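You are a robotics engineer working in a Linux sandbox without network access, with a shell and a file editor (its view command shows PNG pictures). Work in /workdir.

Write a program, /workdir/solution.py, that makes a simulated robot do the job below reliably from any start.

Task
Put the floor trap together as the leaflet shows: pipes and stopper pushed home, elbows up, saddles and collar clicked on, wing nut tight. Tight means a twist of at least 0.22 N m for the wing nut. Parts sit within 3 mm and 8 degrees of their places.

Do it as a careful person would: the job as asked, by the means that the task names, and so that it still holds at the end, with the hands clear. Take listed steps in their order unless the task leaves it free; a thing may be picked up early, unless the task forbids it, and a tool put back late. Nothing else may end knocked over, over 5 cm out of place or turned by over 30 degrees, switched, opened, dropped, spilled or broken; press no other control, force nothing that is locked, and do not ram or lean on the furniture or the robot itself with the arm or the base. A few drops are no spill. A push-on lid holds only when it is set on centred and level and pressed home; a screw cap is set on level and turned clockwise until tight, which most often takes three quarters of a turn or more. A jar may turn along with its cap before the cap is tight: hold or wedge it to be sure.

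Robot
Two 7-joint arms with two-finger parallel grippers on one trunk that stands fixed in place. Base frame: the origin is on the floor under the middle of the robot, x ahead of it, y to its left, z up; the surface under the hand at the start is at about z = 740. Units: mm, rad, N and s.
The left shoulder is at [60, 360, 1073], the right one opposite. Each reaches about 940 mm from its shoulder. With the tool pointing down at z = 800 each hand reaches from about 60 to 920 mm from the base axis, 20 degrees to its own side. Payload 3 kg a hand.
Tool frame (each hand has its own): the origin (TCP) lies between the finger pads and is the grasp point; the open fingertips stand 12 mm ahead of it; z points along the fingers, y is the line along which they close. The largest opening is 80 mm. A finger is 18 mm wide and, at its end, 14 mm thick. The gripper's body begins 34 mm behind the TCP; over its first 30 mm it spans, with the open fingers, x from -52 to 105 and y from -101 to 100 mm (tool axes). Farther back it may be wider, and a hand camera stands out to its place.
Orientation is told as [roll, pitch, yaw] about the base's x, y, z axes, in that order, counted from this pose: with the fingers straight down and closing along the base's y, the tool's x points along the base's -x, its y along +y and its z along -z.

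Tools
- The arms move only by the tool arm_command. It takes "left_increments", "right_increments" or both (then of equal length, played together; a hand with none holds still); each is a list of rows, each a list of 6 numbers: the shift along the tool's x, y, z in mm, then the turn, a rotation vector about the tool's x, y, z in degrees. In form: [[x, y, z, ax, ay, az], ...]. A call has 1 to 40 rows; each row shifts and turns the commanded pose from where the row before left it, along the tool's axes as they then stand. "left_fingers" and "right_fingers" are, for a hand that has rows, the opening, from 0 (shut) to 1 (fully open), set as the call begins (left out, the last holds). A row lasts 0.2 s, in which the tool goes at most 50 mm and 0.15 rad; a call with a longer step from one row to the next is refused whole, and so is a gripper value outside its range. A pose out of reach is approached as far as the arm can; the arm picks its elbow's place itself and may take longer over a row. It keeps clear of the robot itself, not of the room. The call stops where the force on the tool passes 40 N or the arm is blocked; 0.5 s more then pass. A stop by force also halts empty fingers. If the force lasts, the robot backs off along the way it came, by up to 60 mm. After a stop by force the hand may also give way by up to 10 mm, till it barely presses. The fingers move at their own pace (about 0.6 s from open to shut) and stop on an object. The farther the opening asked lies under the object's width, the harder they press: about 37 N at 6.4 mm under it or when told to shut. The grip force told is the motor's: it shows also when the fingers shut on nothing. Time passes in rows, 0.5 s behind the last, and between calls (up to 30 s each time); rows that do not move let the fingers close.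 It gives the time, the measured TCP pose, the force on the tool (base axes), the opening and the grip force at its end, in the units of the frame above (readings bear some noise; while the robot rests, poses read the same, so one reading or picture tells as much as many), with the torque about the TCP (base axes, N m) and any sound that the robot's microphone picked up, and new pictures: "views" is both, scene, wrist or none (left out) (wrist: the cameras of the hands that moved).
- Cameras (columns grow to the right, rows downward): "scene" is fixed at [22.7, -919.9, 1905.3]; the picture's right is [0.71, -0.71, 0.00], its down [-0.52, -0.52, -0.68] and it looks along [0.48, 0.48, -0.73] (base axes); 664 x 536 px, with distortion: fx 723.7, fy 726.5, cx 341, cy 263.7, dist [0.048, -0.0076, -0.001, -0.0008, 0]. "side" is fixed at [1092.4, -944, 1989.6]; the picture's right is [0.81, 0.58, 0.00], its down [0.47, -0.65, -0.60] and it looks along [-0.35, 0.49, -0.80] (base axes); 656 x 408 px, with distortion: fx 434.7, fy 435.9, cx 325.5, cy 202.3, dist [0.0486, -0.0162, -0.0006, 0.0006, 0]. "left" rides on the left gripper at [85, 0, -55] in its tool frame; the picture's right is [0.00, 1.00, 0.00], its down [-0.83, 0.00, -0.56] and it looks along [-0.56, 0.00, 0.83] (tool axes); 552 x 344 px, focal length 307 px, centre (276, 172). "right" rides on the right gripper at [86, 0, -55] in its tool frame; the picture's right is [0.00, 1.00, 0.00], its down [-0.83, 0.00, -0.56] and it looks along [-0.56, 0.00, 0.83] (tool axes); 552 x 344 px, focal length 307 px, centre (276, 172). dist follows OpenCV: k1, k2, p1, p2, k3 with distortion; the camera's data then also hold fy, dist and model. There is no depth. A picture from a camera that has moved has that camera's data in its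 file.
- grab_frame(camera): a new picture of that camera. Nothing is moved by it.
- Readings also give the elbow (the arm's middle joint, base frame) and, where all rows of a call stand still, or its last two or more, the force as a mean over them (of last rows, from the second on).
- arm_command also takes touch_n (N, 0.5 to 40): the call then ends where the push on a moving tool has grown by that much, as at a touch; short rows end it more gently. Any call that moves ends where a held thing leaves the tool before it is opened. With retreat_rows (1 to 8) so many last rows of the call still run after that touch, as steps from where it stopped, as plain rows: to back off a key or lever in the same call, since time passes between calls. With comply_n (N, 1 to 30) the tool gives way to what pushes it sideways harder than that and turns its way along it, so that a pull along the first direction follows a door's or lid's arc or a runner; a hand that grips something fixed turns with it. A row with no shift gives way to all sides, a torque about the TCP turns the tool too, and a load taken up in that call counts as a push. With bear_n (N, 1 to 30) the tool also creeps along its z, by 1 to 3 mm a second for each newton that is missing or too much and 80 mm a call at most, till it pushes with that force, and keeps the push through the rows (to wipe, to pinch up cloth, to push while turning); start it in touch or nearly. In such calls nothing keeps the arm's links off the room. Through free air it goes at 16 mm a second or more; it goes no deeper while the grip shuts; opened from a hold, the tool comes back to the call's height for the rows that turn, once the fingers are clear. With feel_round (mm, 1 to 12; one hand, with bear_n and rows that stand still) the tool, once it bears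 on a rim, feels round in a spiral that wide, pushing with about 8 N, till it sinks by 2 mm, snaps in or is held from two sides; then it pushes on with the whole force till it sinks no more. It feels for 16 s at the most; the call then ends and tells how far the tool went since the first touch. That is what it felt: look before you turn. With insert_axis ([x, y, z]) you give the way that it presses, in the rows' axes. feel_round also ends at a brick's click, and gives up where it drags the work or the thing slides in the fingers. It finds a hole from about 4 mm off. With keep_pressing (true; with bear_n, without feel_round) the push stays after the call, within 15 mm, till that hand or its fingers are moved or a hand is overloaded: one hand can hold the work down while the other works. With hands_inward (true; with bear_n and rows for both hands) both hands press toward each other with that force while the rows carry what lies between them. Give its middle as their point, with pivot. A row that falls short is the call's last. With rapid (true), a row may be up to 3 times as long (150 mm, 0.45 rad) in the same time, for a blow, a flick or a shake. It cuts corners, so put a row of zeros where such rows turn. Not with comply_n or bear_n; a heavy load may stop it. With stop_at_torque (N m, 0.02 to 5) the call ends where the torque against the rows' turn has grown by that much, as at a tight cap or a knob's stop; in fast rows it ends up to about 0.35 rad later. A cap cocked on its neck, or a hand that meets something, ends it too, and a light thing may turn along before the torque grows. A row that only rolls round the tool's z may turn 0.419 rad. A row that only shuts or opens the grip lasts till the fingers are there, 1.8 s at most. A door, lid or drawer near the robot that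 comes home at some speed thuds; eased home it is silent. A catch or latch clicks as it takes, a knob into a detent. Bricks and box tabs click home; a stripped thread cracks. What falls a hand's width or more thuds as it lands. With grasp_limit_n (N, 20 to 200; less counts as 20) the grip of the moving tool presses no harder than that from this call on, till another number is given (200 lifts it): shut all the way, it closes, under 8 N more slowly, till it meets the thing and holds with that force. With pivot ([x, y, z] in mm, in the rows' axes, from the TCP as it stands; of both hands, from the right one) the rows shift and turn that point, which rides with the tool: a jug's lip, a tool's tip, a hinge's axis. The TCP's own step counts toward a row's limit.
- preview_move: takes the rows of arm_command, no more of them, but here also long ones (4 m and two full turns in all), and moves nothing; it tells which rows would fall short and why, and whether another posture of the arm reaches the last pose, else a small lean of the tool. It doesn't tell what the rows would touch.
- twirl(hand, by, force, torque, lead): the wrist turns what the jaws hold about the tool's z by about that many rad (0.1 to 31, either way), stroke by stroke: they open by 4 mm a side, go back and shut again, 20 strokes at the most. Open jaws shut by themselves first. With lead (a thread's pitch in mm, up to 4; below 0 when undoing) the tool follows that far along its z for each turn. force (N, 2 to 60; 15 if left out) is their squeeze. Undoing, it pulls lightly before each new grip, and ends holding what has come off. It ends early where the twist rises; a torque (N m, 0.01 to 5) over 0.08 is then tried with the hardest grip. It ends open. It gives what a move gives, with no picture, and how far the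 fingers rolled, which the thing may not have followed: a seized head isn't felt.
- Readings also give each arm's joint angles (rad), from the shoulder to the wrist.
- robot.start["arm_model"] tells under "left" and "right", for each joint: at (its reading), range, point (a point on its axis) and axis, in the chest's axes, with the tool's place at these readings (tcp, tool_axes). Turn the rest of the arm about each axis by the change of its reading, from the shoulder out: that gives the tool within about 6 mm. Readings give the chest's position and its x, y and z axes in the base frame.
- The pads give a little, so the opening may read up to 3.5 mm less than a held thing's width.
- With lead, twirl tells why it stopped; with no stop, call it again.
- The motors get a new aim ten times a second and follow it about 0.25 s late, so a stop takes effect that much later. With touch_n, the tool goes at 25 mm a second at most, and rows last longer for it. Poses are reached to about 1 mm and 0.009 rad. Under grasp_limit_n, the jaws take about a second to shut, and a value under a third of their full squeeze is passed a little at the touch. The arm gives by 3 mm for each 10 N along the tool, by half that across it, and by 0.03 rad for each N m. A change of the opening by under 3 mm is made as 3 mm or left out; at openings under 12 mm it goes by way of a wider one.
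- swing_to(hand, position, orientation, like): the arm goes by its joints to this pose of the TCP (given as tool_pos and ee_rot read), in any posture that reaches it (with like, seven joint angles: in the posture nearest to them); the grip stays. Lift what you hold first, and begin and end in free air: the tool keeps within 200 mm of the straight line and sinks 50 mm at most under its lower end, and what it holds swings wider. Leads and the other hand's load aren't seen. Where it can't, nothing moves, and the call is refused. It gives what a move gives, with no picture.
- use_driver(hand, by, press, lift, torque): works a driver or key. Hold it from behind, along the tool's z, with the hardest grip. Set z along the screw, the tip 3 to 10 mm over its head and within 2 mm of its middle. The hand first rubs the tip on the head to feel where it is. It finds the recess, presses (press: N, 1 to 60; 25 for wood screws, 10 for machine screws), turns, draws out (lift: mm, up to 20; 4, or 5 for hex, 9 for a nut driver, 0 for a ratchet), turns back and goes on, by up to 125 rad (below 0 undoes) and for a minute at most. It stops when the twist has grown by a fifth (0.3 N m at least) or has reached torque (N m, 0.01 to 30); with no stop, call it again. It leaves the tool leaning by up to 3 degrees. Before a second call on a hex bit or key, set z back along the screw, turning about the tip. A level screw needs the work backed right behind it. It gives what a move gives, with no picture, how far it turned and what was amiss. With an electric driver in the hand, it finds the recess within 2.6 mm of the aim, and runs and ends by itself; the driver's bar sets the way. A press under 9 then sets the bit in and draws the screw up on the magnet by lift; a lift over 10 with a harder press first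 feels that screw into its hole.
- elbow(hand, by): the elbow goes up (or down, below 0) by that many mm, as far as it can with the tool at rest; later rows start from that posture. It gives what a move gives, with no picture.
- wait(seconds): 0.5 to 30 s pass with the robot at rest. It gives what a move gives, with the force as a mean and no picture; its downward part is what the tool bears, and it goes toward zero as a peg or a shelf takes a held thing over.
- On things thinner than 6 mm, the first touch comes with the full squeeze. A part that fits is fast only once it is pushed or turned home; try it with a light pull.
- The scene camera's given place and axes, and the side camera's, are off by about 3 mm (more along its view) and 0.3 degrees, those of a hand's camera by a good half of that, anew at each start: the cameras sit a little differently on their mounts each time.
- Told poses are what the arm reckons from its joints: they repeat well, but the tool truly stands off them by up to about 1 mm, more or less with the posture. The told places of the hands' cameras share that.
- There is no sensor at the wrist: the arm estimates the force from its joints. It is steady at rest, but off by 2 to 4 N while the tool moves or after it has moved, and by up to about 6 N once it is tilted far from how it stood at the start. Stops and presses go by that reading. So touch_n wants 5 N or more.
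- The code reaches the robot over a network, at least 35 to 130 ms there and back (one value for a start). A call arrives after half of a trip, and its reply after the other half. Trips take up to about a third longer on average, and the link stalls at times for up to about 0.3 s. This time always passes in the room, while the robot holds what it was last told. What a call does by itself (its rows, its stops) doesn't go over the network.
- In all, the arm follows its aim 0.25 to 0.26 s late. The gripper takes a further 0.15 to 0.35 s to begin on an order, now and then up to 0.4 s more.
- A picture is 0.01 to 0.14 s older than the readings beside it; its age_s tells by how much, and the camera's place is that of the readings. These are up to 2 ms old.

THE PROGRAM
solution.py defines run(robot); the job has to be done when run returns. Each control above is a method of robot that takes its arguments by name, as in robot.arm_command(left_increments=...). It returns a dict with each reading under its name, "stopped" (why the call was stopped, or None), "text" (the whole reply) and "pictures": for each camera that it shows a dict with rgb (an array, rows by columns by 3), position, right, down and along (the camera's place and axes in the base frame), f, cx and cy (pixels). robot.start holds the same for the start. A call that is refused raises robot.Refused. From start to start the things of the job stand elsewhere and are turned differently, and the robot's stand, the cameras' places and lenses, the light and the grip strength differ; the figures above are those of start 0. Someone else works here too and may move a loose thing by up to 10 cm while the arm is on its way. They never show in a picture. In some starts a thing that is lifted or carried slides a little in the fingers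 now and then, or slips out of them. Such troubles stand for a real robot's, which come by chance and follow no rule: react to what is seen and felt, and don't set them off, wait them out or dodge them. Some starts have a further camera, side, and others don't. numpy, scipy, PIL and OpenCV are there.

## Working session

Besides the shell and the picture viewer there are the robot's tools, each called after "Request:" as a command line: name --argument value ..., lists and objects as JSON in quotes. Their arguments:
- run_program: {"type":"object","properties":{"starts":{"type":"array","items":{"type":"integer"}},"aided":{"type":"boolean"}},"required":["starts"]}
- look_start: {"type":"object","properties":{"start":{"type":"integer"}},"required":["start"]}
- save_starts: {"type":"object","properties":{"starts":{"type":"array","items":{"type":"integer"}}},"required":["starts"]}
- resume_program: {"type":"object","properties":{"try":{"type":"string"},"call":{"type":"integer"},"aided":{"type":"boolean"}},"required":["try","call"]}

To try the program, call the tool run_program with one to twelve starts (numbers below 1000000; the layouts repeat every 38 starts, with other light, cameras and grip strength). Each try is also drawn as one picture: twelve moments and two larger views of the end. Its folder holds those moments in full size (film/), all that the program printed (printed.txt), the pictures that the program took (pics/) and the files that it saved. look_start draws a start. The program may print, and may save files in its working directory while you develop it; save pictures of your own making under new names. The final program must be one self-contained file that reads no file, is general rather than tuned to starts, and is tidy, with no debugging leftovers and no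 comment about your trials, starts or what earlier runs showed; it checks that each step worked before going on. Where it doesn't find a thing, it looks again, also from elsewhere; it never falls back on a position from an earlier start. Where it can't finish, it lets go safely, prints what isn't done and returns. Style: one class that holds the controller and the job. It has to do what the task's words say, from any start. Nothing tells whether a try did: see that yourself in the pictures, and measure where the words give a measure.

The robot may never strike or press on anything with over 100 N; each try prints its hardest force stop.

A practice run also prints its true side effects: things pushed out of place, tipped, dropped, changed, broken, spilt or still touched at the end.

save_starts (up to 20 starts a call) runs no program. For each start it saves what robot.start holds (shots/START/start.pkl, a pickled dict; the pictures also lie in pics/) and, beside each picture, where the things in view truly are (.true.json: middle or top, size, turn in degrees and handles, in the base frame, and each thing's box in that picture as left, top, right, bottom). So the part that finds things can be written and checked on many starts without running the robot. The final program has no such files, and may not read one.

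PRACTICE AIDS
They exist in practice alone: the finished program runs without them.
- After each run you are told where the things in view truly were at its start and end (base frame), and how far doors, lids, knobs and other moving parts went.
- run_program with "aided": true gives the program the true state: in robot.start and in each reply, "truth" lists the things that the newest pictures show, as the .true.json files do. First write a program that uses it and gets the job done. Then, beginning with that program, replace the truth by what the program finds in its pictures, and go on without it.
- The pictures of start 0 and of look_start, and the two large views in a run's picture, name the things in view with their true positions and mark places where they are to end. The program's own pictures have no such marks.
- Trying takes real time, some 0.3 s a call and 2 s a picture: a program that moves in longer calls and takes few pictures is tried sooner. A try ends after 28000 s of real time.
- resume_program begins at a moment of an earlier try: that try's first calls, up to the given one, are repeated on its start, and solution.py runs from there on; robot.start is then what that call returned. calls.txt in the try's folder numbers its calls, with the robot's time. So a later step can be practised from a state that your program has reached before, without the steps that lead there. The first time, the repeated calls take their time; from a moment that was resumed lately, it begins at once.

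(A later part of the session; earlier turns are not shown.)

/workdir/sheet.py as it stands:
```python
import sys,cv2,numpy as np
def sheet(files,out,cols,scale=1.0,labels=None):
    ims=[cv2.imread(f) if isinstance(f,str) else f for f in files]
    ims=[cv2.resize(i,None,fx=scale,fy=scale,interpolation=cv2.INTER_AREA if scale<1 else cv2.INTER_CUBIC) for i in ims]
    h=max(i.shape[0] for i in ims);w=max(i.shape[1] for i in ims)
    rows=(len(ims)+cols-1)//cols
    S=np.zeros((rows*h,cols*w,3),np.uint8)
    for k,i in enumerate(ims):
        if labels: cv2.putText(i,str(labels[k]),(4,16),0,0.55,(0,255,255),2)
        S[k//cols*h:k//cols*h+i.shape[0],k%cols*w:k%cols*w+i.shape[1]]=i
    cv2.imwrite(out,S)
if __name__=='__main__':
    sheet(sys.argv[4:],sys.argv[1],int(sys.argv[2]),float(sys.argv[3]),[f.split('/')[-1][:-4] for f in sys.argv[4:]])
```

```bash
cd /workdir; cat src/p4_vision.py src/p5_find.py
```

```text
# ---------------------------------------------------------------- fitting models to the edges in pictures

def make_view(picture, tool, width):
    told = np.eye(4)
    told[:3] = np.transpose([picture[name] for name in ("right", "down", "along", "position")])
    told[:3, :3] = Rotation.from_matrix(told[:3, :3]).as_matrix()
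    rgb = cv2.GaussianBlur(np.asarray(picture["rgb"], np.float32), (0, 0), 0.7) + 12
    return Record(tool=tool, told=told, pose=told, f=picture["f"], centre=np.array([picture["cx"], picture["cy"]]) - 0.5,
                  size=np.array(rgb.shape[1::-1]), rgb=rgb, likeness={}, fingers=placed(finger_solids(width), tool),
                  slopes=[cv2.Sobel(rgb, -1, dx, 1 - dx, scale=0.125) for dx in (1, 0)])


def project(view, points):
    """Pixels and depths of points, and which of them lie within the picture."""
    seen = (points - view.pose[:3, 3]) @ view.pose[:3, :3]
    depth = np.maximum(seen[..., 2], 1.0)
    pixels = view.centre + view.f * seen[..., :2] / depth[..., None]
    return pixels, depth, (depth > 20) & np.all((pixels > 2) & (pixels < view.size - 3), axis=-1)


def sample(image, pixels):
    pixels = pixels.astype(np.float32)
    return cv2.remap(image, pixels[..., 0], pixels[..., 1], cv2.INTER_LINEAR, borderMode=cv2.BORDER_REPLICATE)


def visible_edges(view, solids, others):
    """The model's edge points that a view shows: each with its pixel, its outward normal there, and a weight."""
    eye = view.pose[:3, 3]
    away = np.median([norm(s.at[:3, 3] - eye) for s in solids])
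    points, tangents = outline(solids, eye, np.clip(4 * away / view.f, 1.2, 5))
    inside = project(view, points)[2]
    points, tangents = points[inside], tangents[inside]
    rays = points - eye
    sides, length = unit(np.cross(rays, tangents)), norm(rays)
    one, other = (first_hit(solids, eye, rays + k * sides) for k in (0.7, -0.7))
    sides[other > one] *= -1
    beyond = np.maximum(one, other) * length - length
    free = (first_hit(others, eye, rays, -1.0) * length > length - 4) & (first_hit(view.fingers, eye, rays, -1.5) > 1)
    keep = free & (beyond > -1.5) & (norm(np.cross(unit(rays), tangents)) > 0.25)
    points, tangents, sides = points[keep], tangents[keep], sides[keep]
    pixels, depth, _ = project(view, points)
    normals = unit(project(view, points + 0.1 * tangents)[0] - pixels)[:, ::-1] * [1, -1]
    gain = 10 * np.sum((project(view, points + 0.1 * sides)[0] - pixels) * normals, 1, keepdims=True)
    return Record(points=points, pixels=pixels, normals=normals * np.sign(gain), rates=sides * np.abs(gain),
                  weights=np.where(beyond[keep] > 5, 1.0, 0.35), slack=np.hypot(0.6, 0.25 * view.f / depth))


def edge_peaks(view, edges, steps):
    """Across each edge point, at these offsets in pixels: how clear an edge peaks there, and exactly where."""
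    at = edges.pixels[:, None] + edges.normals[:, None] * steps[:, None]
    dx, dy = (sample(slope, at) for slope in view.slopes)
    nx, ny = edges.normals.T[:, :, None, None]
    across, along = norm(dx * nx + dy * ny), norm(dy * nx - dx * ny)
    before, after = np.roll(across, 1, 1), np.roll(across, -1, 1)
    strength = (across - 1.5 * along) / sample(view.rgb, at).mean(2) - 0.008
    strength = np.maximum(strength, 0) * (across >= before) * (across > after)
    strength[:, [0, -1]] = 0
    offset = 0.5 * (after - before) / np.maximum(2 * across - before - after, 1e-6)
    return strength / (strength + 0.03), steps + np.clip(offset, -0.5, 0.5) * (steps[1] - steps[0])


def best_offsets(clarity, places, rates, weights, slack, prior, generator):
    """The motion, in standard deviations, that brings most edge points onto peaks: by annealed random search."""
    count, middle = rates.shape[1], places.shape[1] // 2
    mean, spread = np.zeros(count), np.eye(count) * 1.2
    rows = np.arange(len(rates))[:, None] * places.shape[1]
    for stage in range(6):
        tolerance = max(1.0, 0.22 * np.median(norm(rates @ spread))) / 0.7
        blurred = clarity.astype(np.float32)
        for _ in range(3):
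            wider = cv2.GaussianBlur(clarity.astype(np.float32), (0, 1), tolerance, borderType=cv2.BORDER_CONSTANT)
            blurred = np.minimum(wider * tolerance * 2.5, cv2.dilate(blurred, np.ones((1, 2 * int(tolerance) + 1))))
        tries = mean + generator.standard_normal((900 if stage == 0 else 300, count)) @ spread.T
        tries[0], tries[1] = mean, 0
        columns = np.clip(rates @ tries.T / 0.7 + middle + 0.5, 0, 2 * middle).astype(int)
        scores = weights @ blurred.ravel()[rows + columns] / weights.sum() - prior * np.sum((tries - 0) ** 2, 1)
        best = tries[np.argsort(-scores)[:20]]
        mean = best[0]
        spread = np.linalg.cholesky((best - mean).T @ (best - mean) / 20 + 0.05 * spread @ spread.T)
    return mean


def fit(solids, pose, frame, leeway, views, others=(), rounds=3):
    """Moves a model, by about so many mm and degrees in a frame's axes, till its edges lie on those in the views."""
    leeway = np.array(leeway, float)
    free, total, generator = leeway > 0, np.zeros(6), np.random.default_rng(0)
    result = Record(pose=pose, quality=0.0, seen=0.0, moved=total, information=np.zeros((6, 6)))
    for stage in range(rounds):
        model = placed(solids, result.pose)
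        sights = [(view, visible_edges(view, model, others)) for view in views]
        sights = [(view, edges) for view, edges in sights if len(edges.points) > 3]
        if not sights:
            result.quality = 0.0
            break
        points, push, weights, slack = (np.concatenate([getattr(edges, name) for _, edges in sights])
                                        for name in ("points", "rates", "weights", "slack"))
        twist = np.radians(np.cross(points - frame[:3, 3] - frame[:3, :3] @ total[:3], push))
        full = np.c_[push @ frame[:3, :3], twist @ frame[:3, :3]]
        rates, scale = (full * leeway)[:, free], (1.0, 0.25, 0.0)[min(stage, 2)]
        steps = 0.7 * np.arange(-(reach := int(np.clip(3.5 * scale * norm(rates).max(), 7, 90))), reach + 1)
        clarity, places = map(np.vstack, zip(*(edge_peaks(view, edges, steps) for view, edges in sights)))
        step = np.zeros(free.sum())
        if scale:
            few = slice(None, None, 1 + len(rates) // 350)
            step = scale * best_offsets(clarity[few], places[few], scale * rates[few], weights[few], slack[few],
                                        0.004 * scale ** 2, generator)
        for width in (1.6, 1.3, 1.0, 1.0):
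            gaps = places - (rates @ step)[:, None]
            support = clarity * np.exp(-0.5 * (gaps / (width * slack[:, None])) ** 2)
            pick = np.arange(len(gaps)), support.argmax(1)
            trust = weights * support[pick] / slack ** 2 * min(0.3, 60 / len(rates))
            normal = (rates.T * trust) @ rates + np.eye(len(step))
            step += np.linalg.solve(normal, rates.T @ (trust * gaps[pick]) - step - total[free] / leeway[free])
        total[free] += step * leeway[free]
        result = Record(pose=frame @ nudge(total) @ inverse(frame) @ pose, quality=weights @ support[pick] / weights.sum(),
                        seen=weights.sum(), moved=total, information=(full.T * trust) @ full)
    return result


def calibrate(views, trap, others=()):
    """From one hand's views of the trap: how its camera truly sits on its mount, and where the trap stands."""
    mount, doubt = np.zeros(6), np.array([3, 3, 3, 0.2, 0.2, 0.2, 9, 9, 0.5, 0.02, 0.02, 3])
    for leeway in ([4, 4, 4, 0.4, 0.4, 1.0], [1.5, 1.5, 1.5, 0.4, 0.4, 0.5]):
        frame = trap @ shift(z=40)
        normal = np.diag(doubt ** -2.0)
        pull = -normal @ np.r_[mount, 0, 0, trap[2, 3] - TABLE - BOARD, 0, 0, 0]
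        for view in views:
            view.pose = view.told @ nudge(mount)
            found = fit(KINDS["trap"].solids, trap, frame, leeway, [view], others)
            if found.quality > 0.25 and found.seen > 300:
                camera = inverse(frame) @ view.pose
                effect = np.transpose([difference(np.eye(4), camera @ nudge(e) @ inverse(camera)) for e in np.eye(6) / 100])
                rates = np.c_[-100 * effect, np.eye(6)]
                noise = np.linalg.inv(found.information + 0.01 * np.eye(6)) + np.diag([0.25] * 3 + [0.05] * 3) ** 2
                normal += rates.T @ np.linalg.solve(noise, rates)
                pull += rates.T @ np.linalg.solve(noise, found.moved)
        step = np.linalg.solve(normal, pull)
        mount, trap = mount + step[:6], trap @ shift(*step[6:9]) @ turn(Z, step[11])
    for view in views:
        view.pose = view.told @ nudge(mount)
    return mount, trap


def pad_offset(views):
    """How far the open fingers truly stand from the told TCP, in the tool's axes."""
    pads = [box(-9.4, 9.4, *sorted((k * 40.5, k * 48.7)), -4.8, 9.1) for k in (1, -1)]
    riding = [Record(**{**vars(view), "pose": inverse(view.tool) @ view.pose, "fingers": []}) for view in views]
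    return fit(pads, np.eye(4), np.eye(4), [1.2, 1.2, 1.2, 0, 0, 0], riding).pose


# ---------------------------------------------------------------- finding things by their colours

CELL, LAYER, CORNER, CELLS = 4.0, 6.0, np.array([380.0, -780.0]), (190, 390)  # the grid over the table
SPOTS = lattice(*(a + CELL * np.arange(n) for a, n in zip(CORNER, CELLS)), [TABLE]).reshape(*CELLS, 3)
COLOURS = {  # against the table's wood: the ranges of greyness, redness and brightness
    "pale": ((0.19, 0.55), (-1, 0.0), (-0.9, 9)), "grey": ((0.15, 0.55), (-1, 0.0), (-9, 0.45)),
    "black": ((0.13, 0.55), (-1, 0.02), (-9, -0.25)), "blue": ((0.47, 9), (-1, 0.0), (-9, 9)),
    "red": ((-9, 9), (0.25, 9), (-9, 9)), "brass": ((-9, -0.2), (-1, 0.3), (-9, 9)),
    "brown": ((-0.04, 0.17), (0.022, 0.2), (-9, 0.2)),
}


def tones(rgb):
    red, green, blue = np.moveaxis(np.log(rgb), -1, 0)
    return np.stack([blue - red, red - green, (red + green + blue) / 3], -1)


def wood_tones(views):
    """The tones of the table, which fills most of these views."""
    grid = lattice(np.arange(500, 950, 8.0), np.arange(-600, 600, 8.0), [TABLE])
    pixels = [(view, *project(view, grid)) for view in views]
    found = np.vstack([tones(sample(view.rgb, at[inside][None])[0]) for view, at, _, inside in pixels if inside.any()])
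    return np.median(found[found[:, 0] < np.percentile(found[:, 0], 55)], 0)


def likeness(view, colour):
    """For each pixel, from 0 to 1, how much it looks like the colour."""
    if colour not in view.likeness:
        low, high = np.transpose(COLOURS[colour])
        tone = tones(view.rgb) - view.wood
        inside = np.minimum(tone - low, high - tone) / [0.1, 0.05, 0.4]
        view.likeness[colour] = np.clip(0.5 + inside.min(-1), 0, 1).astype(np.float32)
    return view.likeness[colour]


def uncovered(view, solids):
    """A picture that is 0 where the fingers or these solids show, and 1 elsewhere."""
    mask = np.ones(view.rgb.shape[:2], np.float32)
    for solid in (*view.fingers, *solids):
        pixels, depth, inside = project(view, outline([solid], view.pose[:3, 3], 8)[0])
        if inside.any():
            hull = cv2.convexHull(pixels[depth > 20].round().astype(np.int32))
            cv2.fillConvexPoly(mask, hull, 0)
    return cv2.erode(mask, np.ones((3, 3)))


def colour_volume(views, colour, known, layers):
    """For the cells of each layer over the table: what share of the views that see them show the colour there."""
    sums = np.zeros((layers, *CELLS, 2), np.float32)
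    for view in views:
        free = uncovered(view, known)
        image = np.dstack([likeness(view, colour) * free, free])
        lens = np.array([[view.f, 0, view.centre[0]], [0, view.f, view.centre[1]], [0, 0, 1]]) @ inverse(view.pose)[:3]
        for k in range(layers):
            plane = lens @ [[0, CELL, CORNER[0]], [CELL, 0, CORNER[1]], [0, 0, TABLE + (k + 0.5) * LAYER], [0, 0, 1]]
            depth = plane[2, 0] * np.arange(CELLS[1]) + plane[2, 1] * np.arange(CELLS[0])[:, None] + plane[2, 2]
            layer = cv2.warpPerspective(image, plane, CELLS[::-1], flags=cv2.INTER_LINEAR | cv2.WARP_INVERSE_MAP)
            sums[k] += layer * np.where(depth > 20, (300 / np.maximum(depth, 200)) ** 2, 0).astype(np.float32)[..., None]
    return sums[..., 0] / (sums[..., 1] + 0.25)


def stencil(solids, count=70):
    """Points inside a resting model and points just around it, low enough to lie within the layers."""
    edges = outline(solids, 1000 * Z, 10)[0]
    low, high = edges.min(0) - [14, 14, 0], np.minimum(edges.max(0) + [14, 14, 0], [999, 999, 83])
    points = np.random.default_rng(0).uniform(np.maximum(low, [-999, -999, 0]), high, (12000, 3))
    gaps = distance(solids, points)
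    return points[gaps < 0.5][:count], points[(gaps > 5) & (gaps < 13)][:count]


def guesses(kind, resting, volume, floor, allowed, count):
    """The poses at which the kind's shape best fills its colour's volume; the floor tells the surface's layer."""
    inside, around = stencil(placed(kind.solids, resting))
    points = np.vstack([inside, around])
    weights = np.r_[np.full(len(inside), 1 / len(inside)), np.full(len(around), -0.7 / len(around))].astype(np.float32)
    yaws = kind.yaws
    padded, scores = np.pad(volume, ((0, 0), (70, 70), (70, 70))), np.zeros((len(yaws), *CELLS), np.float32)
    for level in np.unique(floor[allowed]):
        rows, columns = np.nonzero(allowed & (floor == level))
        a, b, c, d = rows.min(), rows.max() + 1, columns.min(), columns.max() + 1
        for yaw, score in zip(yaws, scores):
            cells = (apply(turn(Z, yaw), points) / [CELL, CELL, LAYER] + [70.5, 70.5, level]).astype(int)
            total = sum(w * padded[k, a + i:b + i, c + j:d + j] for w, (i, j, k) in zip(weights, cells))
            np.copyto(score[a:b, c:d], total, where=(allowed & (floor == level))[a:b, c:d])
    found = []
    for _ in range(count):
        k, i, j = np.unravel_index(scores.argmax(), scores.shape)
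        if scores[k, i, j] > 0.05:
            found.append((scores[k, i, j], shift(*(CORNER + CELL * np.array([i, j])), TABLE + floor[i, j] * LAYER)
                          @ turn(Z, yaws[k]) @ resting))
        scores[np.arange(k - 2, k + 3) % len(yaws), max(i - 4, 0):i + 5, max(j - 4, 0):j + 5] = 0
    return found


def contrast(solids, colour, views, others):
    """How much more of the colour the views show just inside the model's outline than just outside it."""
    gains = [np.zeros(1)]
    for view in views:
        edges = visible_edges(view, solids, others)
        rim = edges.weights == 1
        if rim.any():
            steps = edges.normals[rim, None] * edges.slack[rim, None, None] * np.array([-2.6, 2.6])[:, None]
            gains.append(sample(likeness(view, colour), edges.pixels[rim, None] + steps) @ [1, -1])
    return np.concatenate(gains).mean()


def best_views(views, point, others, count):
    """The views that show a point nearest and unhidden."""
    def rank(view):
        eye, (pixel, depth, inside) = view.pose[:3, 3], project(view, point)
        hidden = first_hit([*view.fingers, *others], eye, (point - eye)[None])[0] < 0.9
        return depth * (1 + (np.abs(pixel - view.centre) / view.centre).max() ** 4) + 1e3 * hidden + 1e4 * (not inside)

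    return sorted(views, key=rank)[:count]


def middle_of(kind, pose):
    return apply(pose, (kind.points.min(0) + kind.points.max(0)) / 2)


def settle(kind, pose, views, others, leeway, rounds=3):
    """Fits a thing that rests on a level surface, and rates the fit."""
    middle = middle_of(kind, pose)
    spin = 140 * leeway / max(50.0, norm(np.ptp(kind.points, axis=0))) * (len(kind.yaws) > 1)
    views = best_views(views, np.minimum(middle, (np.inf, np.inf, TABLE + 50)), others, 4)
    found = fit(kind.solids, pose, shift(*middle), [leeway, leeway, 0, 0, 0, spin], views, others, rounds)
    found.score = found.quality + 0.5 * contrast(placed(kind.solids, found.pose), kind.colour, views, others)
    return found


def refine(kind, pose, views, others, leeway=3):
    """The best of the fits that start from a pose, turned about its middle in steps of 45 degrees."""
    middle = shift(*middle_of(kind, pose))
    tries = [middle @ turn(Z, yaw) @ inverse(middle) @ pose for yaw in kind.yaws if yaw % 45 == 0]
    best = max((settle(kind, pose, views, others, leeway, 2) for pose in tries), key=lambda found: found.score)
    return settle(kind, best.pose, views, others, 1.5)


def overlap(kind, pose, solids):
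    """The share of a model's outline that lies within these solids."""
    return np.mean(distance(solids, apply(pose, kind.points)) < -0.5)


def search(kind, views, known, floor, allowed, count):
    """The best rated places, apart from each other, where things of a kind rest; no more than count."""
    volume = colour_volume(views, kind.colour, known, 16)
    tries = [guess for resting in kind.rests for guess in guesses(kind, resting, volume, floor, allowed, 3 + 4 * count)]
    tries = [pose for _, pose in sorted(tries, key=lambda guess: -guess[0])[:5 + 5 * count]]
    leeway = 4 if kind.pinches else 15
    fits = sorted((settle(kind, pose, views, known, leeway, 2) for pose in tries), key=lambda found: -found.score)
    places, taken = [], list(known)
    for found in fits:
        apart = all(norm(middle_of(kind, found.pose) - middle_of(kind, other.pose)) > 36 for other in places)
        if len(places) < count and apart and overlap(kind, found.pose, taken) < 0.03:
            places.append(refine(kind, found.pose, views, known) if kind.pinches else settle(kind, found.pose, views, known, 6))
            taken += placed(kind.solids, places[-1].pose)
    for view in views:
        view.likeness.clear()
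    return places
```

```bash
cd /workdir; cat src/p6_plan.py src/dev_log.py
```

```text
# ---------------------------------------------------------------- room for the hand

FINE, ORIGIN, EXTENT = 2.0, np.array([350.0, -780.0]), (400, 780)  # the grid of the height maps
WIDENINGS = np.r_[2, 4:77:6]  # how far each height map spreads what stands on the table
HEADROOM = np.array([1, 3, 8, 12, 18])  # the margins over the first of them


def relief(solids):
    """Height maps of the table with these solids on it, one for each widening."""
    heights = np.full(EXTENT, TABLE, np.float32)
    for solid in solids:
        eye = solid.at[:3, 3] + 1e5 * Z
        rim = (outline([solid], eye, 10)[0][:, :2] - ORIGIN) / FINE
        (a, c), (b, d) = np.clip([rim.min(0) - 2, rim.max(0) + 4], 0, EXTENT).astype(int)
        rays = lattice(ORIGIN[0] + FINE * np.arange(a, b), ORIGIN[1] + FINE * np.arange(c, d), [TABLE]) - eye
        tops = eye[2] + rays[:, 2] * first_hit([solid], eye, rays, -0.5) - 0.5
        heights[a:b, c:d] = np.maximum(heights[a:b, c:d], tops.reshape(b - a, d - c))
    maps = [heights]
    for step in np.diff(WIDENINGS, prepend=0) / FINE:
        disc = np.hypot(*np.ogrid[-step:step + 1, -step:step + 1]) < step + 0.3
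        maps.append(cv2.dilate(maps[-1], disc.astype(np.uint8)))
    return np.stack(maps[1:])


def cells_under(points):
    return np.moveaxis(np.clip((points[..., :2] - ORIGIN) / FINE + 0.5, 0, np.subtract(EXTENT, 1)).astype(np.int32), -1, 0)


def headroom(ground, points, margins):
    return points[..., 2] - ground[(margins, *cells_under(points))] - HEADROOM[margins]


def crowding(ground, points, margins):
    """A cost for each row of points: endless where one is within its margin, and growing with those within the next."""
    near = np.sum(headroom(ground, points, margins + 1) < 0, -1)
    return np.where(headroom(ground, points, margins).min(-1) < 0, np.inf, np.log1p(near) / 3)


def crust(low, high, spacing=12):
    """Points all over the faces of a box."""
    points = lattice(*(np.linspace(a, b, 2 + int((b - a) / spacing)) for a, b in zip(low, high)))
    return points[np.any(np.isclose(points, low) | np.isclose(points, high), 1)]


def body_points():
    """The gripper's body, the box on its back, the camera and its stalk."""
    body = crust((-17, -101, -100), (17, 101, -34))
    body[:, 0] *= np.interp(body[:, 2], (-100, -34), (1.8, 1))
    return np.vstack([body, crust((-52, -18, -80), (-30, 18, -44)), crust((72, -13, -82), (108, 13, -47)),
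                      np.linspace((25, 0, -88), (75, 0, -64), 5)])


BODY, FINGERS = body_points(), outline(finger_solids(2), -1000 * Z, 6)[0]


def finger_points(width):
    return FINGERS + np.multiply.outer(np.asarray(width) / 2 - 1, np.sign(FINGERS) * Y)


def hand_points(tools, *widths):
    """Points on the hand, with its fingers at each of these widths, and the margin that each needs."""
    points = np.concatenate([np.broadcast_to(BODY, (len(tools), *BODY.shape)), *map(finger_points, widths)], 1)
    return points @ tools[:, :3, :3].transpose(0, 2, 1) + tools[:, None, :3, 3], 1 * (np.arange(points.shape[1]) < len(BODY))


def arm_balls(chain, joints):
    """The middles and radii of balls that fill the last link, the wrist and the forearm."""
    tools, points, axes = forward(chain, joints)
    elbow, wrist, inward = points[:, 3], points[:, 5], -axes[:, 5] * np.sign(chain.points[0, 1])
    middles = [tools[:, :3] @ (0, y, z, 1) for y, z in ((-62, -128), (0, -135), (0, -165), (0, -200), (0, -245))]
    middles += [wrist + inward * out + (elbow - wrist) * back for out, back in
                ((-10, 0), (30, 0), (70, 0), (70, 0.1), (62, 0.2), (50, 0.3), (32, 0.42), (10, 0.55))]
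    return np.stack(middles, 1), np.array([26] + [45] * 4 + [56] * 8)


def arm_room(ground, middles, radii):
    """How far the nearest of each row of balls is from what stands on the table."""
    above = np.maximum(middles[..., 2] - ground[(slice(None), *cells_under(middles))], 0)
    return (np.hypot(above, np.r_[0, WIDENINGS[:-1]][:, None, None]).min(0) - radii).min(-1)


# ---------------------------------------------------------------- choosing grips and ways

SWERVES = lattice((0, 6, -6, 12, -12, 19, -19), (0, 0.5, -0.5, 1, -1))  # degrees askew, and shares of the spare opening


def grips_of(kind):
    """The tool's poses, in the part's frame, at which shut fingers meet the part at one of its pinches alone."""
    if kind.grips is None:
        grips = [Record(**vars(p), tool=p.frame @ turn(Y, lean) @ DOWN @ turn(Z, flip) @ shift(z=-PAD))
                 for p in kind.pinches for lean in range(0, 360, 5 if kind.slides else 10) for flip in (0, 180)]
        grips = [g for g in grips if distance(kind.solids, apply(g.tool, finger_points(g.width))).min() > -0.8]
        for grip in grips:
            seen = apply(inverse(grip.tool @ CAMERA), kind.points)
            grip.cost += 1 - np.mean(np.all(np.abs(seen[:, :2]) < seen[:, 2:] * (0.9, 0.56), 1))
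        kind.grips = Record(**{name: np.array([getattr(g, name) for g in grips]) for name in ("tool", "width", "opening", "cost")})
    return kind.grips


def leaning(tools):
    return np.degrees(np.arccos(np.clip(-tools[..., 2, 2], -1, 1)))


def own_costs(kind, pose):
    """For each grip, the cost of the hand's lean and of its passing the part itself, straight down or up."""
    key = tuple(pose[2, :3].round(2) + 0.0)
    if key not in kind.postures:
        grips, raised = grips_of(kind), shift(*([700, 0, 1000] - pose[:3, 3])) @ pose
        tools = raised @ grips.tool
        costs = crowding(relief(placed(kind.solids, raised)), *hand_points(tools, grips.opening))
        kind.postures[key] = np.where(leaning(tools) < 85, 0.3 * costs + (leaning(tools) / 30) ** 2, np.inf)
    return kind.postures[key]


def tool_costs(chain, tools, ground, *widths):
    """For each of the tool's poses, the cost of how near the arm comes to its limits and to the things."""
    costs = np.full(len(tools), np.inf)
    near = np.flatnonzero(norm(tools[:, :3] @ (0, 0, -207, 1) - chain.points[0]) < 815)
    for part in np.array_split(near, 1 + len(near) // 500):
        costs[part] = crowding(ground, *hand_points(tools[part], *(width[part] for width in widths)))
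    free = np.flatnonzero(np.isfinite(costs))
    for part in np.array_split(free, 1 + len(free) // 1000) if len(free) else ():
        joints, reached = postures(chain, tools[part])
        strain = np.interp(joints[:, 3], (0.58, 0.7, 0.95), (8, 0.75, 0)) + 0.2 * joints[:, 4] ** 2
        room = arm_room(ground, *arm_balls(chain, joints))
        costs[part] += np.where(reached & (room > 1), strain + np.interp(room, (1, 8, 16), (15, 2, 0)), np.inf)
    return costs


def holding_costs(chain, kind, poses, wanted, ground):
    """The cost of holding a part at each of these poses (rows) by each of the wanted grips (columns)."""
    grips = grips_of(kind)
    costs = np.where(wanted, [own_costs(kind, pose) for pose in poses], np.inf)
    row, column = np.nonzero(np.isfinite(costs))
    costs[row, column] += tool_costs(chain, poses[row] @ grips.tool[column], ground, grips.opening[column], grips.width[column])
    return costs


def cheapest(costs, count=24):
    return np.isfinite(costs) & (np.argsort(np.argsort(costs)) < count)


def swerved(tools, openings, swerve):
    """The tool's poses and openings, askew and off centre. The shutting fingers draw a light part into line."""
    offsets = swerve[1] * (80 - openings) / 2
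    turned = turn(Z, swerve[0]) @ tools
    turned[..., 3] += (tools - turned) @ (0, 0, PAD, 1) + turned[..., 1] * offsets[..., None]
    return turned, openings + 2 * np.abs(offsets)


def taking_costs(chains, kind, pose, ground):
    """The cost of taking a part where it rests, for each swerve, arm and grip; swerves count only where they are needed."""
    grips, own = grips_of(kind), own_costs(kind, pose)
    costs = np.full((len(SWERVES), len(chains), len(own)), np.inf)
    costs[0] = [holding_costs(chain, kind, pose[None], True, ground)[0] for chain in chains]
    if kind.slides and costs.min() > 5:
        ground, able = np.maximum(ground, relief(placed(kind.solids, pose))), np.isfinite(own)
        for row, swerve in zip(costs[1:], SWERVES[1:]):
            tools, openings = swerved(pose @ grips.tool[able], grips.opening[able], swerve)
            extra = own[able] + abs(swerve[0]) / 4 + (openings - grips.opening[able]) / 12
            row[:, able] = [tool_costs(chain, tools, ground, openings) + extra for chain in chains]
    return costs + grips.cost


def seating_costs(chains, goal, ground):
    """The cost of bringing a part home, for each arm, seat and grip."""
    grips, entries = grips_of(goal.kind), shift(*-goal.way * (goal.depth + 8)) @ goal.seats
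    level = leaning(goal.seats[:, None] @ grips.tool) <= goal.lean
    seats = [holding_costs(chain, goal.kind, goal.seats, level, ground) for chain in chains]
    entries = [holding_costs(chain, goal.kind, entries, np.isfinite(costs), ground) for chain, costs in zip(chains, seats)]
    return np.maximum(seats, entries) + np.c_[goal.costs] + grips.cost


def best_leg(takes, gives, ends, last):
    """The cheapest arm, grip and end to bring a part to."""
    totals = takes.min(0)[:, None] + gives
    arm, end, grip = np.unravel_index(totals.argmin(), totals.shape)
    return Record(cost=totals[arm, end, grip], arm=arm, grip=grip, swerve=SWERVES[takes[:, arm, grip].argmin()],
                  end=ends[end], last=last)


def detour(chains, kind, takes, gives, stops, ground):
    """The first leg of the cheapest way home by way of one or more of the stops."""
    grips = grips_of(kind)
    rests = np.array([shift(700, 0, TABLE) @ resting for resting in kind.rests[bool(kind.holder):]])
    bare = crowding(relief([]), *hand_points((rests[:, None] @ grips.tool).reshape(-1, 4, 4), np.tile(grips.opening, len(rests))))
    handy = cheapest(np.sum(bare.reshape(len(rests), -1) + [own_costs(kind, pose) for pose in rests], 0) + grips.cost)
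    holds = np.array([holding_costs(chain, kind, stops, cheapest(take) | cheapest(give) | handy, ground)
                      for chain, take, give in zip(chains, takes.min(0), gives)]) + 2
    for _ in range(3):
        onward = np.c_[(holds + gives[:, None]).min((0, 2))]
        gives = np.minimum(gives, (holds + onward).min(1) + grips.cost)
    return best_leg(takes, holds + onward, stops, False)


def free_stops(kind, trap, ground, count=14):
    """Poses, spread over the bench, at which a part can be set down clear of all else, on the board or beside it."""
    lies = [turn(Z, yaw) @ resting for resting in kind.rests[bool(kind.holder):] for yaw in range(0, 360, 30)]
    if not lies:
        return []
    lies = np.array([shift(*-middle_of(kind, lie)[:2]) @ lie for lie in lies])
    shadows = np.array([apply(lie, kind.points[::3]) * (1, 1, 0) for lie in lies])
    spots = lattice(np.arange(460, 860, 20.0), np.arange(-600, 601, 20.0), [TABLE])
    spots = spots[inset(BENCH, trap, spots) > 65]
    edges = np.array([inset(KINDS["trap"].solids[0], trap, shadows + spot) for spot in spots])
    raised = inset(KINDS["trap"].solids[0], trap, spots) > 0
    spots[:, 2] += BOARD * raised
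    fits = np.where(raised[:, None], edges.min(2) > 3, edges.max(2) < -15)
    fits &= [headroom(ground, shadows + spot, 2).min(1) > -HEADROOM[2] - 1 for spot in spots]
    around = np.minimum(spots[:, 2] - ground[(slice(None), *cells_under(spots))], 0).mean(0)
    merit, stops = fits.mean(1) + around / 50 - spots[:, 0] / 500, []
    for _ in range(count):
        best = np.argmax(np.where(fits.any(1), merit, -np.inf))
        stops += list(shift(*spots[best]) @ lies[fits[best]])
        fits[norm(spots - spots[best]) < 90] = False
    return np.array(stops)


# ================= DEV =================
import pickle,time,os,io,traceback
_log=open('log.txt','w');_print=print
def print(*a,**k):_print(*a,file=_log,flush=True)
np.set_printoptions(precision=1,suppress=True,linewidth=200)
class _P(pickle.Pickler):
    def persistent_id(self,o):
        return next((n for n,k in KINDS.items() if k is o),None) if isinstance(o,Record) else None
class _U(pickle.Unpickler):
    def persistent_load(self,n):return KINDS[n]
class _Robot:
    def __init__(s,r):s.r=r;s.start=r.start;s.Refused=r.Refused;s.n=0;s.pics=0;s.tag=''
    def __getattr__(s,name):
        def call(**k):
            try:out=getattr(s.r,name)(**k)
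            except s.r.Refused as e:
                print('   #%d %s REFUSED %s'%(s.n,name,str(e)[:200]));raise
            finally:s.n+=1
            if name=='grab_frame':s.pics+=1;return out
            x=' | '.join(l for l in out['text'].split('\n') if not l.startswith(('clock','left','right_','right j','chest','pictures','stops so','stopped','hardest press')))
            h=k.get('hand') or ('left' if 'left_increments' in k else 'right' if 'right_increments' in k else s.h);s.h=h
            if out['stopped'] or x or s.tag:
                print('   #%d %s %s %s F%s T%.2f w%.1f %s %s'%(s.n,s.tag or name,h[0],np.array(out[h+'_tool_pos']),np.array(out[h+'_wrist_force']).round().astype(int),out[h+'_wrist_torque'][2],out[h+'_gripper_width'],(out['stopped'] or '').replace('stopped in ','').replace('the force on the tool ','F ').replace(' hand)',')').replace('; the commanded pose is now the measured one','')[:110],x[:200]))
            return out
        return call
def _draw(v,models,name,others=()):
    im=cv2.resize(np.clip(v.rgb-12,0,255).astype(np.uint8)[...,::-1],None,fx=1.5,fy=1.5,interpolation=cv2.INTER_CUBIC)
    for m,col in zip(models,((0,255,0),(255,0,255),(0,255,255))):
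        for p in visible_edges(v,m,others).pixels: cv2.circle(im,tuple(((p+.5)*24-8).astype(int)),10,col,-1,cv2.LINE_AA,4)
    cv2.imwrite(name+'.jpg',im[::-1,::-1],[cv2.IMWRITE_JPEG_QUALITY,85])
_fit=fit;_fits=[]
def fit(*a,**k):
    r=_fit(*a,**k);_fits.append(r);del _fits[:-4];return r
class Dev(FloorTrap):
    def say(s,*a):print('#%d t%.0f'%(s.robot.n,s.readings['clock']),*a,flush=True)
    def look(s,arm):
        s.view=super().look(arm);return s.view
    def take_stock(s):
        if RESUME:
            d=_U(open('/workdir/runs/%s/state_%d.pkl'%RESUME,'rb')).load();r=s.readings;vars(s).update(d);s.readings={**s.readings,**r};s.chains=[a.chain for a in s.arms];s.robot.n=RESUME[1];return
        super().take_stock()
        s.say('trap',s.trap[:3,3],'%.2f'%heading(s.trap[:3,0]),'cpu %.0f'%time.process_time())
        for a in s.arms:print('  ',a.hand,'mount',a.mount.round(2).tolist(),'pads',a.pads[:3,3],'bias',a.bias[:3,3]+(a.bias[:3,:3]-np.eye(3))@s.trap[:3,3])
        print('  ',' '.join('%s%s'%(t.name[:3],'LOST' if t.lost else middle_of(t.kind,t.pose).round().astype(int)) for t in s.things))
    def find_lost(s,views,*a):
        lost=[t for t in s.things if t.lost];super().find_lost(views,*a)
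        if len(lost)<10:s.say('find_lost',len(views),' '.join('%s%s'%(t.name[:3],'LOST' if t.lost else (middle_of(t.kind,t.pose).round(),t.pose[2,:3].round(1))) for t in lost))
        if len(lost)<10 or any(t.lost for t in lost):_P(open('views_%d.pkl'%s.robot.n,'wb')).dump(([Record(**{**vars(v),'rgb':(v.rgb-12).round().clip(0,255).astype(np.uint8),'slopes':None,'likeness':{}}) for v in views],s.things,s.trap))
    def advance(s,goal):
        _P(open('state_%d.pkl'%s.robot.n,'wb')).dump({k:({a:b for a,b in v.items() if a!='pictures'} if k=='readings' else v) for k,v in vars(s).items() if k not in('robot','view','ground')})
        if STOP and goal.name==STOP:raise SystemError
        return super().advance(goal)
    def take(s,thing,leg):
        G=grips_of(thing.kind);g=G.tool[leg.grip];p=thing.pose;s.n0=s.robot.n
        s.say('TAKE',thing.name,'rl'[leg.arm],middle_of(thing.kind,p).round(),'cost %.1f w%.0f lean %.0f>%.0f sw %s'%(leg.cost,G.width[leg.grip],leaning(p@g),leaning(leg.end@g),leg.swerve),'home' if leg.last else leg.end[:3,3].round())
        try:super().take(thing,leg)
        finally:
            print('   seen',difference(shift(*p[:3,3]),thing.pose@inverse(p)@shift(*p[:3,3]))[[0,1,5]],'q%.2f'%_fits[-1].quality,'w',s.reading(s.arms[leg.arm],'gripper_width'))
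            if hasattr(s,'view'):_draw(s.view,[placed(thing.kind.solids,thing.pose)],'d%04d_take_%s'%(s.robot.n,thing.name))
    def see_held(s,arm,view):
        g=arm.grip;super().see_held(arm,view);t=s.tool(arm)
        print('   held',difference(inverse(g)@g,inverse(arm.grip@shift(z=PAD))@g@shift(z=PAD)),'q',' '.join('%.2f/%d'%(f.quality,f.seen) for f in _fits[-2:]))
        _draw(view,[placed(arm.held.kind.solids,t@inverse(arm.grip))],'d%04d_held_%s'%(s.robot.n,arm.held.name))
    def see_seat(s,arm,view,seat):
        r=super().see_seat(arm,view,seat);print('   seat',r[:3,3],'q%.2f/%d'%(_fits[-1].quality,_fits[-1].seen))
        held=placed(arm.held.kind.solids,s.tool(arm)@inverse(arm.grip));rest=placed(placed(KINDS['trap'].solids,s.trap)+s.solids(*(t for t in s.things if t.loose)),r)
        _draw(view,[held,rest],'d%04d_held_%s'%(s.robot.n,arm.held.name),held+rest);return r
    def tagged(s,tag,f,*a):
        old,s.robot.tag=s.robot.tag,tag
        try:return f(*a)
        finally:s.robot.tag=old
    def enter(s,arm,goal,seat):
        s.cur=goal,seat;s.tagged('enter',super().enter,arm,goal,seat);print('   ahead %.1f'%s.ahead(arm,goal,seat))
    def push(s,arm,way,most):
        n=s.robot.n;r=super().push(arm,way,most);print('   push',r,'calls',s.robot.n-n,'F',s.reading(arm,'wrist_force'),'ahead %.1f'%s.ahead(arm,*s.cur) if arm.held else '');return r
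    def screw(s,arm):return s.tagged('screw',super().screw,arm)
    def verify(s,arm,thing):
        r=super().verify(arm,thing);f=_fits[-1];print('   verify',f.moved,'q%.2f/%d'%(f.quality,f.seen));_draw(s.view,[placed(thing.kind.solids,thing.pose),placed(thing.kind.solids,f.pose)],'d%04d_done_%s'%(s.robot.n,thing.name));return r
def run(robot):
    d=Dev(_Robot(robot))
    try:d.assemble()
    except SystemError:pass
    except Exception:print(traceback.format_exc());raise
    d.say('end pics',d.robot.pics,'cpu %.0f'%time.process_time())
```

```bash
cd /workdir/runs/018_start0; ls | head -80 | tr '\n' ' '; echo; grep -v "enter" log.txt | cut -c1-170 | head -90
```

```text
calls.txt d0246_take_branch.jpg d0249_held_branch.jpg d0267_take_branch.jpg d0271_held_branch.jpg d0275_held_branch.jpg d0290_take_branch.jpg d0294_held_branch.jpg d0298_held_branch.jpg d0313_take_branch.jpg d0317_held_branch.jpg d0321_held_branch.jpg d0336_take_branch.jpg d0340_held_branch.jpg d0344_held_branch.jpg d0359_take_branch.jpg d0363_held_branch.jpg d0367_held_branch.jpg d0381_take_branch.jpg d0384_held_branch.jpg d0386_held_branch.jpg d0417_held_branch.jpg d0431_take_branch.jpg d0434_held_branch.jpg d0438_held_branch.jpg d0452_take_branch.jpg d0455_held_branch.jpg d0459_held_branch.jpg d0473_take_branch.jpg d0476_held_branch.jpg d0478_held_branch.jpg d0516_done_branch.jpg d0527_take_branch.jpg d0531_held_branch.jpg d0533_held_branch.jpg d0557_done_branch.jpg d0566_take_branch.jpg d0570_held_branch.jpg d0572_held_branch.jpg d0611_done_branch.jpg d0623_take_saddle.jpg d0626_held_saddle.jpg d0641_take_saddle.jpg d0646_held_saddle.jpg d0656_take_saddle.jpg d0683_take_saddle.jpg d0687_held_saddle.jpg d0689_held_saddle.jpg d0703_done_saddle.jpg d0713_take_saddle.jpg d0717_held_saddle.jpg d0735_take_saddle.jpg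 d0738_held_saddle.jpg d0748_take_saddle.jpg d0758_take_saddle.jpg d0761_held_saddle.jpg d0763_held_saddle.jpg d0780_done_saddle.jpg d0793_take_saddle.jpg d0797_held_saddle.jpg d0807_take_saddle.jpg d0817_take_saddle.jpg d0820_held_saddle.jpg d0822_held_saddle.jpg d0836_done_saddle.jpg d0845_take_bung.jpg d0849_held_bung.jpg d0851_held_bung.jpg d0883_held_bung.jpg d0897_take_bung.jpg d0901_held_bung.jpg d0903_held_bung.jpg d0935_held_bung.jpg d0949_take_bung.jpg d0953_held_bung.jpg d0955_held_bung.jpg d0987_held_bung.jpg d1001_take_bung.jpg d1005_held_bung.jpg d1007_held_bung.jpg 
#237 t488 TAKE branch l [729. 283. 776.] cost 6.5 w40 lean 13>13 sw [0. 0.] [567.  79. 777.]
   seen [-0.4 -0.4  0.2] q0.48 w 39.0
   held [ 0. -0. -0.  0.  0.  0.] q 0.28/188 0.27/230
   #251 arm_command l [615.4  53.5 777.9] F[-1 -1 -1] T0.01 w38.9 row 11 (left): F changed by as much as was asked; the commanded pose now lies on the row's line, as far 
#254 t519 TAKE branch r [600.  60. 788.] cost 1.2 w47 lean 3>0 sw [0. 0.] home
   seen [0.5 0.2 1.5] q0.56 w 47.2
   held [-0.8  0.3 -6.   0.  -1.4  0.7] q 0.53/120 0.72/118
   seat [ 0.1 -0.3 -0.2] q0.79/181
   #272 arm_command r [ 753.1 -257.9  799.7] F[-1 -1 -1] T0.18 w47.2 row 15 (right): F changed by as much as was asked; the commanded pose now lies on the row's line, as 
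Trying again: the right hand did not get through.
   held [ 0.3 -0.5  0.8  0.1  0.7  0.1] q 0.69/135 0.66/131
   #277 arm_command r [570.   79.  800.3] F[-1 -1  0] T0.02 w47.2 row 4 (right): F changed by as much as was asked; the commanded pose now lies on the row's line, as far 
#280 t578 TAKE branch r [601.  61. 788.] cost 1.2 w47 lean 3>0 sw [0. 0.] home
   seen [0.4 0.7 1. ] q0.56 w 47.2
   held [-0.3  0.9 -6.4 -0.3 -1.6  0.9] q 0.53/137 0.71/135
   seat [-0.2 -0.4 -0.3] q0.79/182
   #295 arm_command r [ 753.9 -257.1  799.2] F[ 0 -1 -1] T-0.02 w47.2 row 15 (right): F changed by as much as was asked; the commanded pose now lies on the row's line, as
Trying again: the right hand did not get through.
   held [ 0.4 -1.   0.3  0.3  0.8  0.4] q 0.69/119 0.68/121
   #300 arm_command r [569.2  79.1 800. ] F[ 0 -1 -1] T0.02 w47.2 row 6 (right): F changed by as much as was asked; the commanded pose now lies on the row's line, as far 
#303 t619 TAKE branch r [602.  62. 788.] cost 1.2 w47 lean 3>0 sw [0. 0.] home
   seen [-1.9 -0.3  1.1] q0.57 w 47.2
   held [-0.8  0.4 -6.   0.1 -1.7  0.6] q 0.53/121 0.71/118
   seat [ 0.1 -0.2 -0.2] q0.79/182
   #318 arm_command r [ 753.1 -258.2  799.1] F[ 0 -1 -2] T-0.02 w47.2 row 15 (right): F changed by as much as was asked; the commanded pose now lies on the row's line, as
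Trying again: the right hand did not get through.
   held [ 0.5 -0.7  0.6  0.3  1.1  0.4] q 0.68/133 0.68/134
   #323 arm_command r [568.5  79.6 799.9] F[ 0  0 -1] T0.16 w47.2 row 6 (right): F changed by as much as was asked; the commanded pose now lies on the row's line, as far 
#326 t660 TAKE branch r [600.  63. 788.] cost 1.2 w47 lean 3>0 sw [0. 0.] home
   seen [-0.7  1.7  1.5] q0.56 w 47.2
   held [-0.7  0.3 -7.   0.1 -1.3  0.8] q 0.51/119 0.70/119
   seat [ 0.1 -0.3 -0. ] q0.79/182
   #341 arm_command r [ 754.2 -257.1  798.6] F[ 1 -1 -1] T0.14 w47.2 row 15 (right): F changed by as much as was asked; the commanded pose now lies on the row's line, as 
Trying again: the right hand did not get through.
   held [ 0.4 -0.5  0.6  0.2  0.6  0.3] q 0.69/134 0.68/134
   #346 arm_command r [565.9  80.  799.4] F[ 1 -1 -2] T0.08 w47.2 row 4 (right): F changed by as much as was asked; the commanded pose now lies on the row's line, as far 
#349 t702 TAKE branch r [600.  65. 788.] cost 1.2 w47 lean 3>0 sw [0. 0.] home
   seen [-1.9 -0.5  1. ] q0.59 w 47.2
   held [-0.9  0.3 -6.5  0.2 -1.4 -0.1] q 0.53/121 0.70/118
   seat [ 0.1 -0.2 -0.1] q0.80/181
   #364 arm_command r [ 753.9 -258.4  799.3] F[ 1  0 -1] T0.02 w47.2 row 15 (right): F changed by as much as was asked; the commanded pose now lies on the row's line, as 
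Trying again: the right hand did not get through.
   held [ 0.5 -0.4  0.6  0.3  0.7  0.3] q 0.67/129 0.67/128
   #369 arm_command r [563.3  79.9 800. ] F[1 0 0] T0.13 w47.2 row 6 (right): F changed by as much as was asked; the commanded pose now lies on the row's line, as far alo
#372 t743 TAKE branch r [598.  65. 788.] cost 1.2 w47 lean 3>0 sw [0. 0.] home
   seen [-2.9 -0.5  0.6] q0.58 w 47.2
   held [-0.8  0.3 -5.6  0.  -1.5  0.3] q 0.67/119 0.71/120
   seat [ 0.  -0.2 -0.1] q0.79/182
   held [ 0.1  0.1 -0.9  0.  -0.2  0.2] q 0.72/119 0.72/119
   seat [-0.2 -0.1 -0.1] q0.78/121
Trying again: the branch does not go in.
   held [-0.3 -0.4  0.7 -0.1  0.8  0.4] q 0.63/118 0.64/117
   #419 arm_command r [560.8  77.3 799.3] F[ 0 -1 -2] T0.02 w47.2 row 4 (right): F changed by as much as was asked; the commanded pose now lies on the row's line, as far 
#422 t815 TAKE branch r [595.  65. 788.] cost 1.2 w47 lean 3>0 sw [0. 0.] home
   seen [-2.4 -3.1  0.9] q0.60 w 47.2
   held [-1.2  0.3 -6.5 -0.4 -1.6  1.1] q 0.51/120 0.70/117
   seat [ 0.2 -0.2 -0.3] q0.80/181
   #435 arm_command r [ 753.9 -258.2  799.1] F[ 0 -1 -2] T0.05 w47.2 row 15 (right): F changed by as much as was asked; the commanded pose now lies on the row's line, as 
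Trying again: the right hand did not get through.
   held [ 0.8 -0.3  0.6  0.3  0.9  0.1] q 0.66/120 0.65/122
   #440 arm_command r [559.9  76.9 799.9] F[ 1  1 -1] T0.13 w47.2 row 6 (right): F changed by as much as was asked; the commanded pose now lies on the row's line, as far 
#443 t854 TAKE branch r [593.  63. 788.] cost 1.2 w47 lean 3>0 sw [0. 0.] home
   seen [-0.6  0.6  1.5] q0.60 w 47.2
   held [-1.6  0.4 -6.  -0.4 -1.3  0.7] q 0.52/119 0.71/118
   seat [ 0.2 -0.2 -0.2] q0.79/180
   #456 arm_command r [ 754.8 -258.5  799.5] F[ 1  0 -1] T0.04 w47.2 row 15 (right): F changed by as much as was asked; the commanded pose now lies on the row's line, as 
Trying again: the right hand did not get through.
   held [-0.1 -0.6  1.   0.1  2.5  0. ] q 0.65/121 0.65/128
   #461 arm_command r [557.9  78.6 799.9] F[ 1 -1 -1] T0.17 w47.2 row 5 (right): F changed by as much as was asked; the commanded pose now lies on the row's line, as far 
#464 t893 TAKE branch r [593.  64. 788.] cost 1.2 w47 lean 3>0 sw [0. 0.] home
   seen [-0.6  0.1  0.7] q0.59 w 47.2
   held [-0.7  0.2 -6.3  0.3 -1.4  1.4] q 0.54/119 0.72/117
   seat [ 0.1 -0.3 -0.2] q0.79/182
   held [-0.1  0.3 -0.6 -0.1 -0.2 -0.1] q 0.70/118 0.69/118
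   seat [ 0.1 -0.1 -0.1] q0.76/118
   ahead 3.2
   #512 arm_command r [ 743.4 -228.8  798.9] F[  6 -21   4] T-0.14 w47.2  heard: snap
   push True calls 11 F [  5.8 -20.8   4.4] ahead -0.7
   verify [-0.9 -0.2 -0.1 -0.1  0.2 -0. ] q0.62/216
#516 t959 TAKE branch l [652. 302. 776.] cost 2.0 w47 lean 3>0 sw [0. 0.] home
   seen [-0.1 -1.  -0.1] q0.60 w 47.2
   held [-2.2  1.2 -3.4 -1.   1.6  0.1] q 0.63/132 0.66/132
   seat [-0.7  0.5 -0.5] q0.54/191
   held [ 0.8  0.3 -1.1 -0.3  0.5 -0.1] q 0.68/136 0.68/136
   seat [-0.8  0.6 -0.2] q0.66/128
   ahead 3.5
   #553 arm_command l [743.7  68.5 799.3] F[-4 19  7] T-0.21 w47.2  heard: snap
   push True calls 11 F [-3.9 19.2  6.6] ahead -3.2
   verify [-2.9  0.8 -0.5  0.9  1.7 -0.8] q0.52/217
#557 t1014 TAKE branch l [570. 291. 776.] cost 1.2 w47 lean 3>0 sw [0. 0.] home
```

View /workdir/runs/018_start0/d0271_held_branch.jpg

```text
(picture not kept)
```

View /workdir/runs/018_start0/d0267_take_branch.jpg

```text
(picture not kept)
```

```bash
cd /workdir; cat lab.py; cat crop.py; ls runs/018_start0/pics | head; ls runs/018_start0/pics | wc -l; ls runs/016_start0 | tr '\n' ' '
```

```text
import glob,pickle,time,sys
for _f in sorted(glob.glob('/workdir/src/p[1-7]*.py')): exec(compile(open(_f).read(),_f,'exec'))
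from sheet import sheet
np.set_printoptions(precision=2,suppress=True,linewidth=200)
NAMES={'test bung':'bung','siphon baffle':'baffle','sealing lid':'lid','inlet branch':'branch','pipe saddle':'saddle','blanking stopper':'stopper','outlet pipe':'outlet','riser collar':'collar','wing nut':'nut','leaflet':'leaflet'}
STARTS=[0,1,10,12,17,21,24,28]
def survey(s):
    st,shots,things=pickle.load(open(f'/workdir/runs/014_start{s}/survey.pkl','rb'));V=[]
    for h,tag,tool,q,pic in shots:
        v=make_view(pic,tool,80);v.hand=h;v.tag=tag;v.q=np.array(q);v.tool=tool;V.append(v)
    return st,V,things
def true_poses(t):
    """candidate model poses for a truth record"""
    n=NAMES[t['name']];k=KINDS[n];c=np.array(t['centre']);y=t['yaw']
    def at(yaw,r,off):
        R=turn(Z,yaw)@r;o=c-R[:3,:3]@np.array(off,float);return shift(o[0],o[1],TABLE)@R
    if n=='branch': return [at(y-90,k.rests[0],(-37,0,13.5))]
    if n in('outlet','stopper'): return [at(y-90,k.rests[0],(0,0,0))]
    if n=='baffle': return [at(a,k.rests[0],(0,0,43)) for a in(0,180)]
    if n=='leaflet': return [at(y+90,k.rests[0],(0,0,148))]
    if n=='saddle': return [at(y+a,k.rests[int(c[2]>760)],(0,0,29)) for a in(0,180,90,-90)]
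    return [at(y,k.rests[0],(0,0,0))]
def true_trap(things):
    b=[t for t in things if t['name']=='siphon baffle'][0];return shift(b['centre'][0]-87,b['centre'][1]+275,752)
def draw(v,models,scale=2,others=()):
    im=cv2.resize(np.clip(v.rgb-12,0,255).astype(np.uint8)[...,::-1],None,fx=scale,fy=scale,interpolation=cv2.INTER_CUBIC)
    for m in models:
        e=visible_edges(v,m,others)
        for p,w in zip(e.pixels,e.weights): cv2.circle(im,tuple(((p+.5)*scale*16-8).astype(int)),12,(0,255,0) if w>.5 else (255,128,0),-1,cv2.LINE_AA,4)
    return im
def calibrated(s):
    st,V,things=survey(s);cal=pickle.load(open('/workdir/tmp/cal.pkl','rb'))
    for v in V:v.pose=v.told@nudge(cal[s,v.hand][0])
    return st,V,things,{h:cal[s,h][1] for h in('left','right')}
from geo import *;from sheet import *
def crop(p,t,half,size,ticks=True,flip=True):
    u,v=project(p,t); D=(np.array(t)-p['position'])@p['along']; h=half*p['f']/D
    s=size/(2*h)
    sg=-1 if flip else 1
    M=np.array([[sg*s,0,size/2-sg*s*u],[0,sg*s,size/2-sg*s*v]])
    im=cv2.warpAffine(np.ascontiguousarray(p['rgb'][...,::-1]),M,(size,size),flags=cv2.INTER_CUBIC)
    return im,M
1001_right.json
1001_right.png
1010_right.json
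1010_right.png
1012_right.json
1012_right.png
1020_right.json
1020_right.png
1022_right.json
1022_right.png
318
calls.txt d0106_take_bung.jpg d0118_take_bung.jpg d0121_held_bung.jpg d0138_take_baffle.jpg d0142_held_baffle.jpg d0144_held_baffle.jpg d0151_done_baffle.jpg d0164_take_outlet.jpg d0168_held_outlet.jpg d0185_take_outlet.jpg d0189_held_outlet.jpg d0191_held_outlet.jpg d0209_done_outlet.jpg d0221_take_stopper.jpg d0224_held_stopper.jpg d0226_held_stopper.jpg d0237_done_stopper.jpg film film.png pics printed.txt solution.py state_107.pkl state_126.pkl state_151.pkl state_173.pkl state_209.pkl state_237.pkl state_98.pkl 
```

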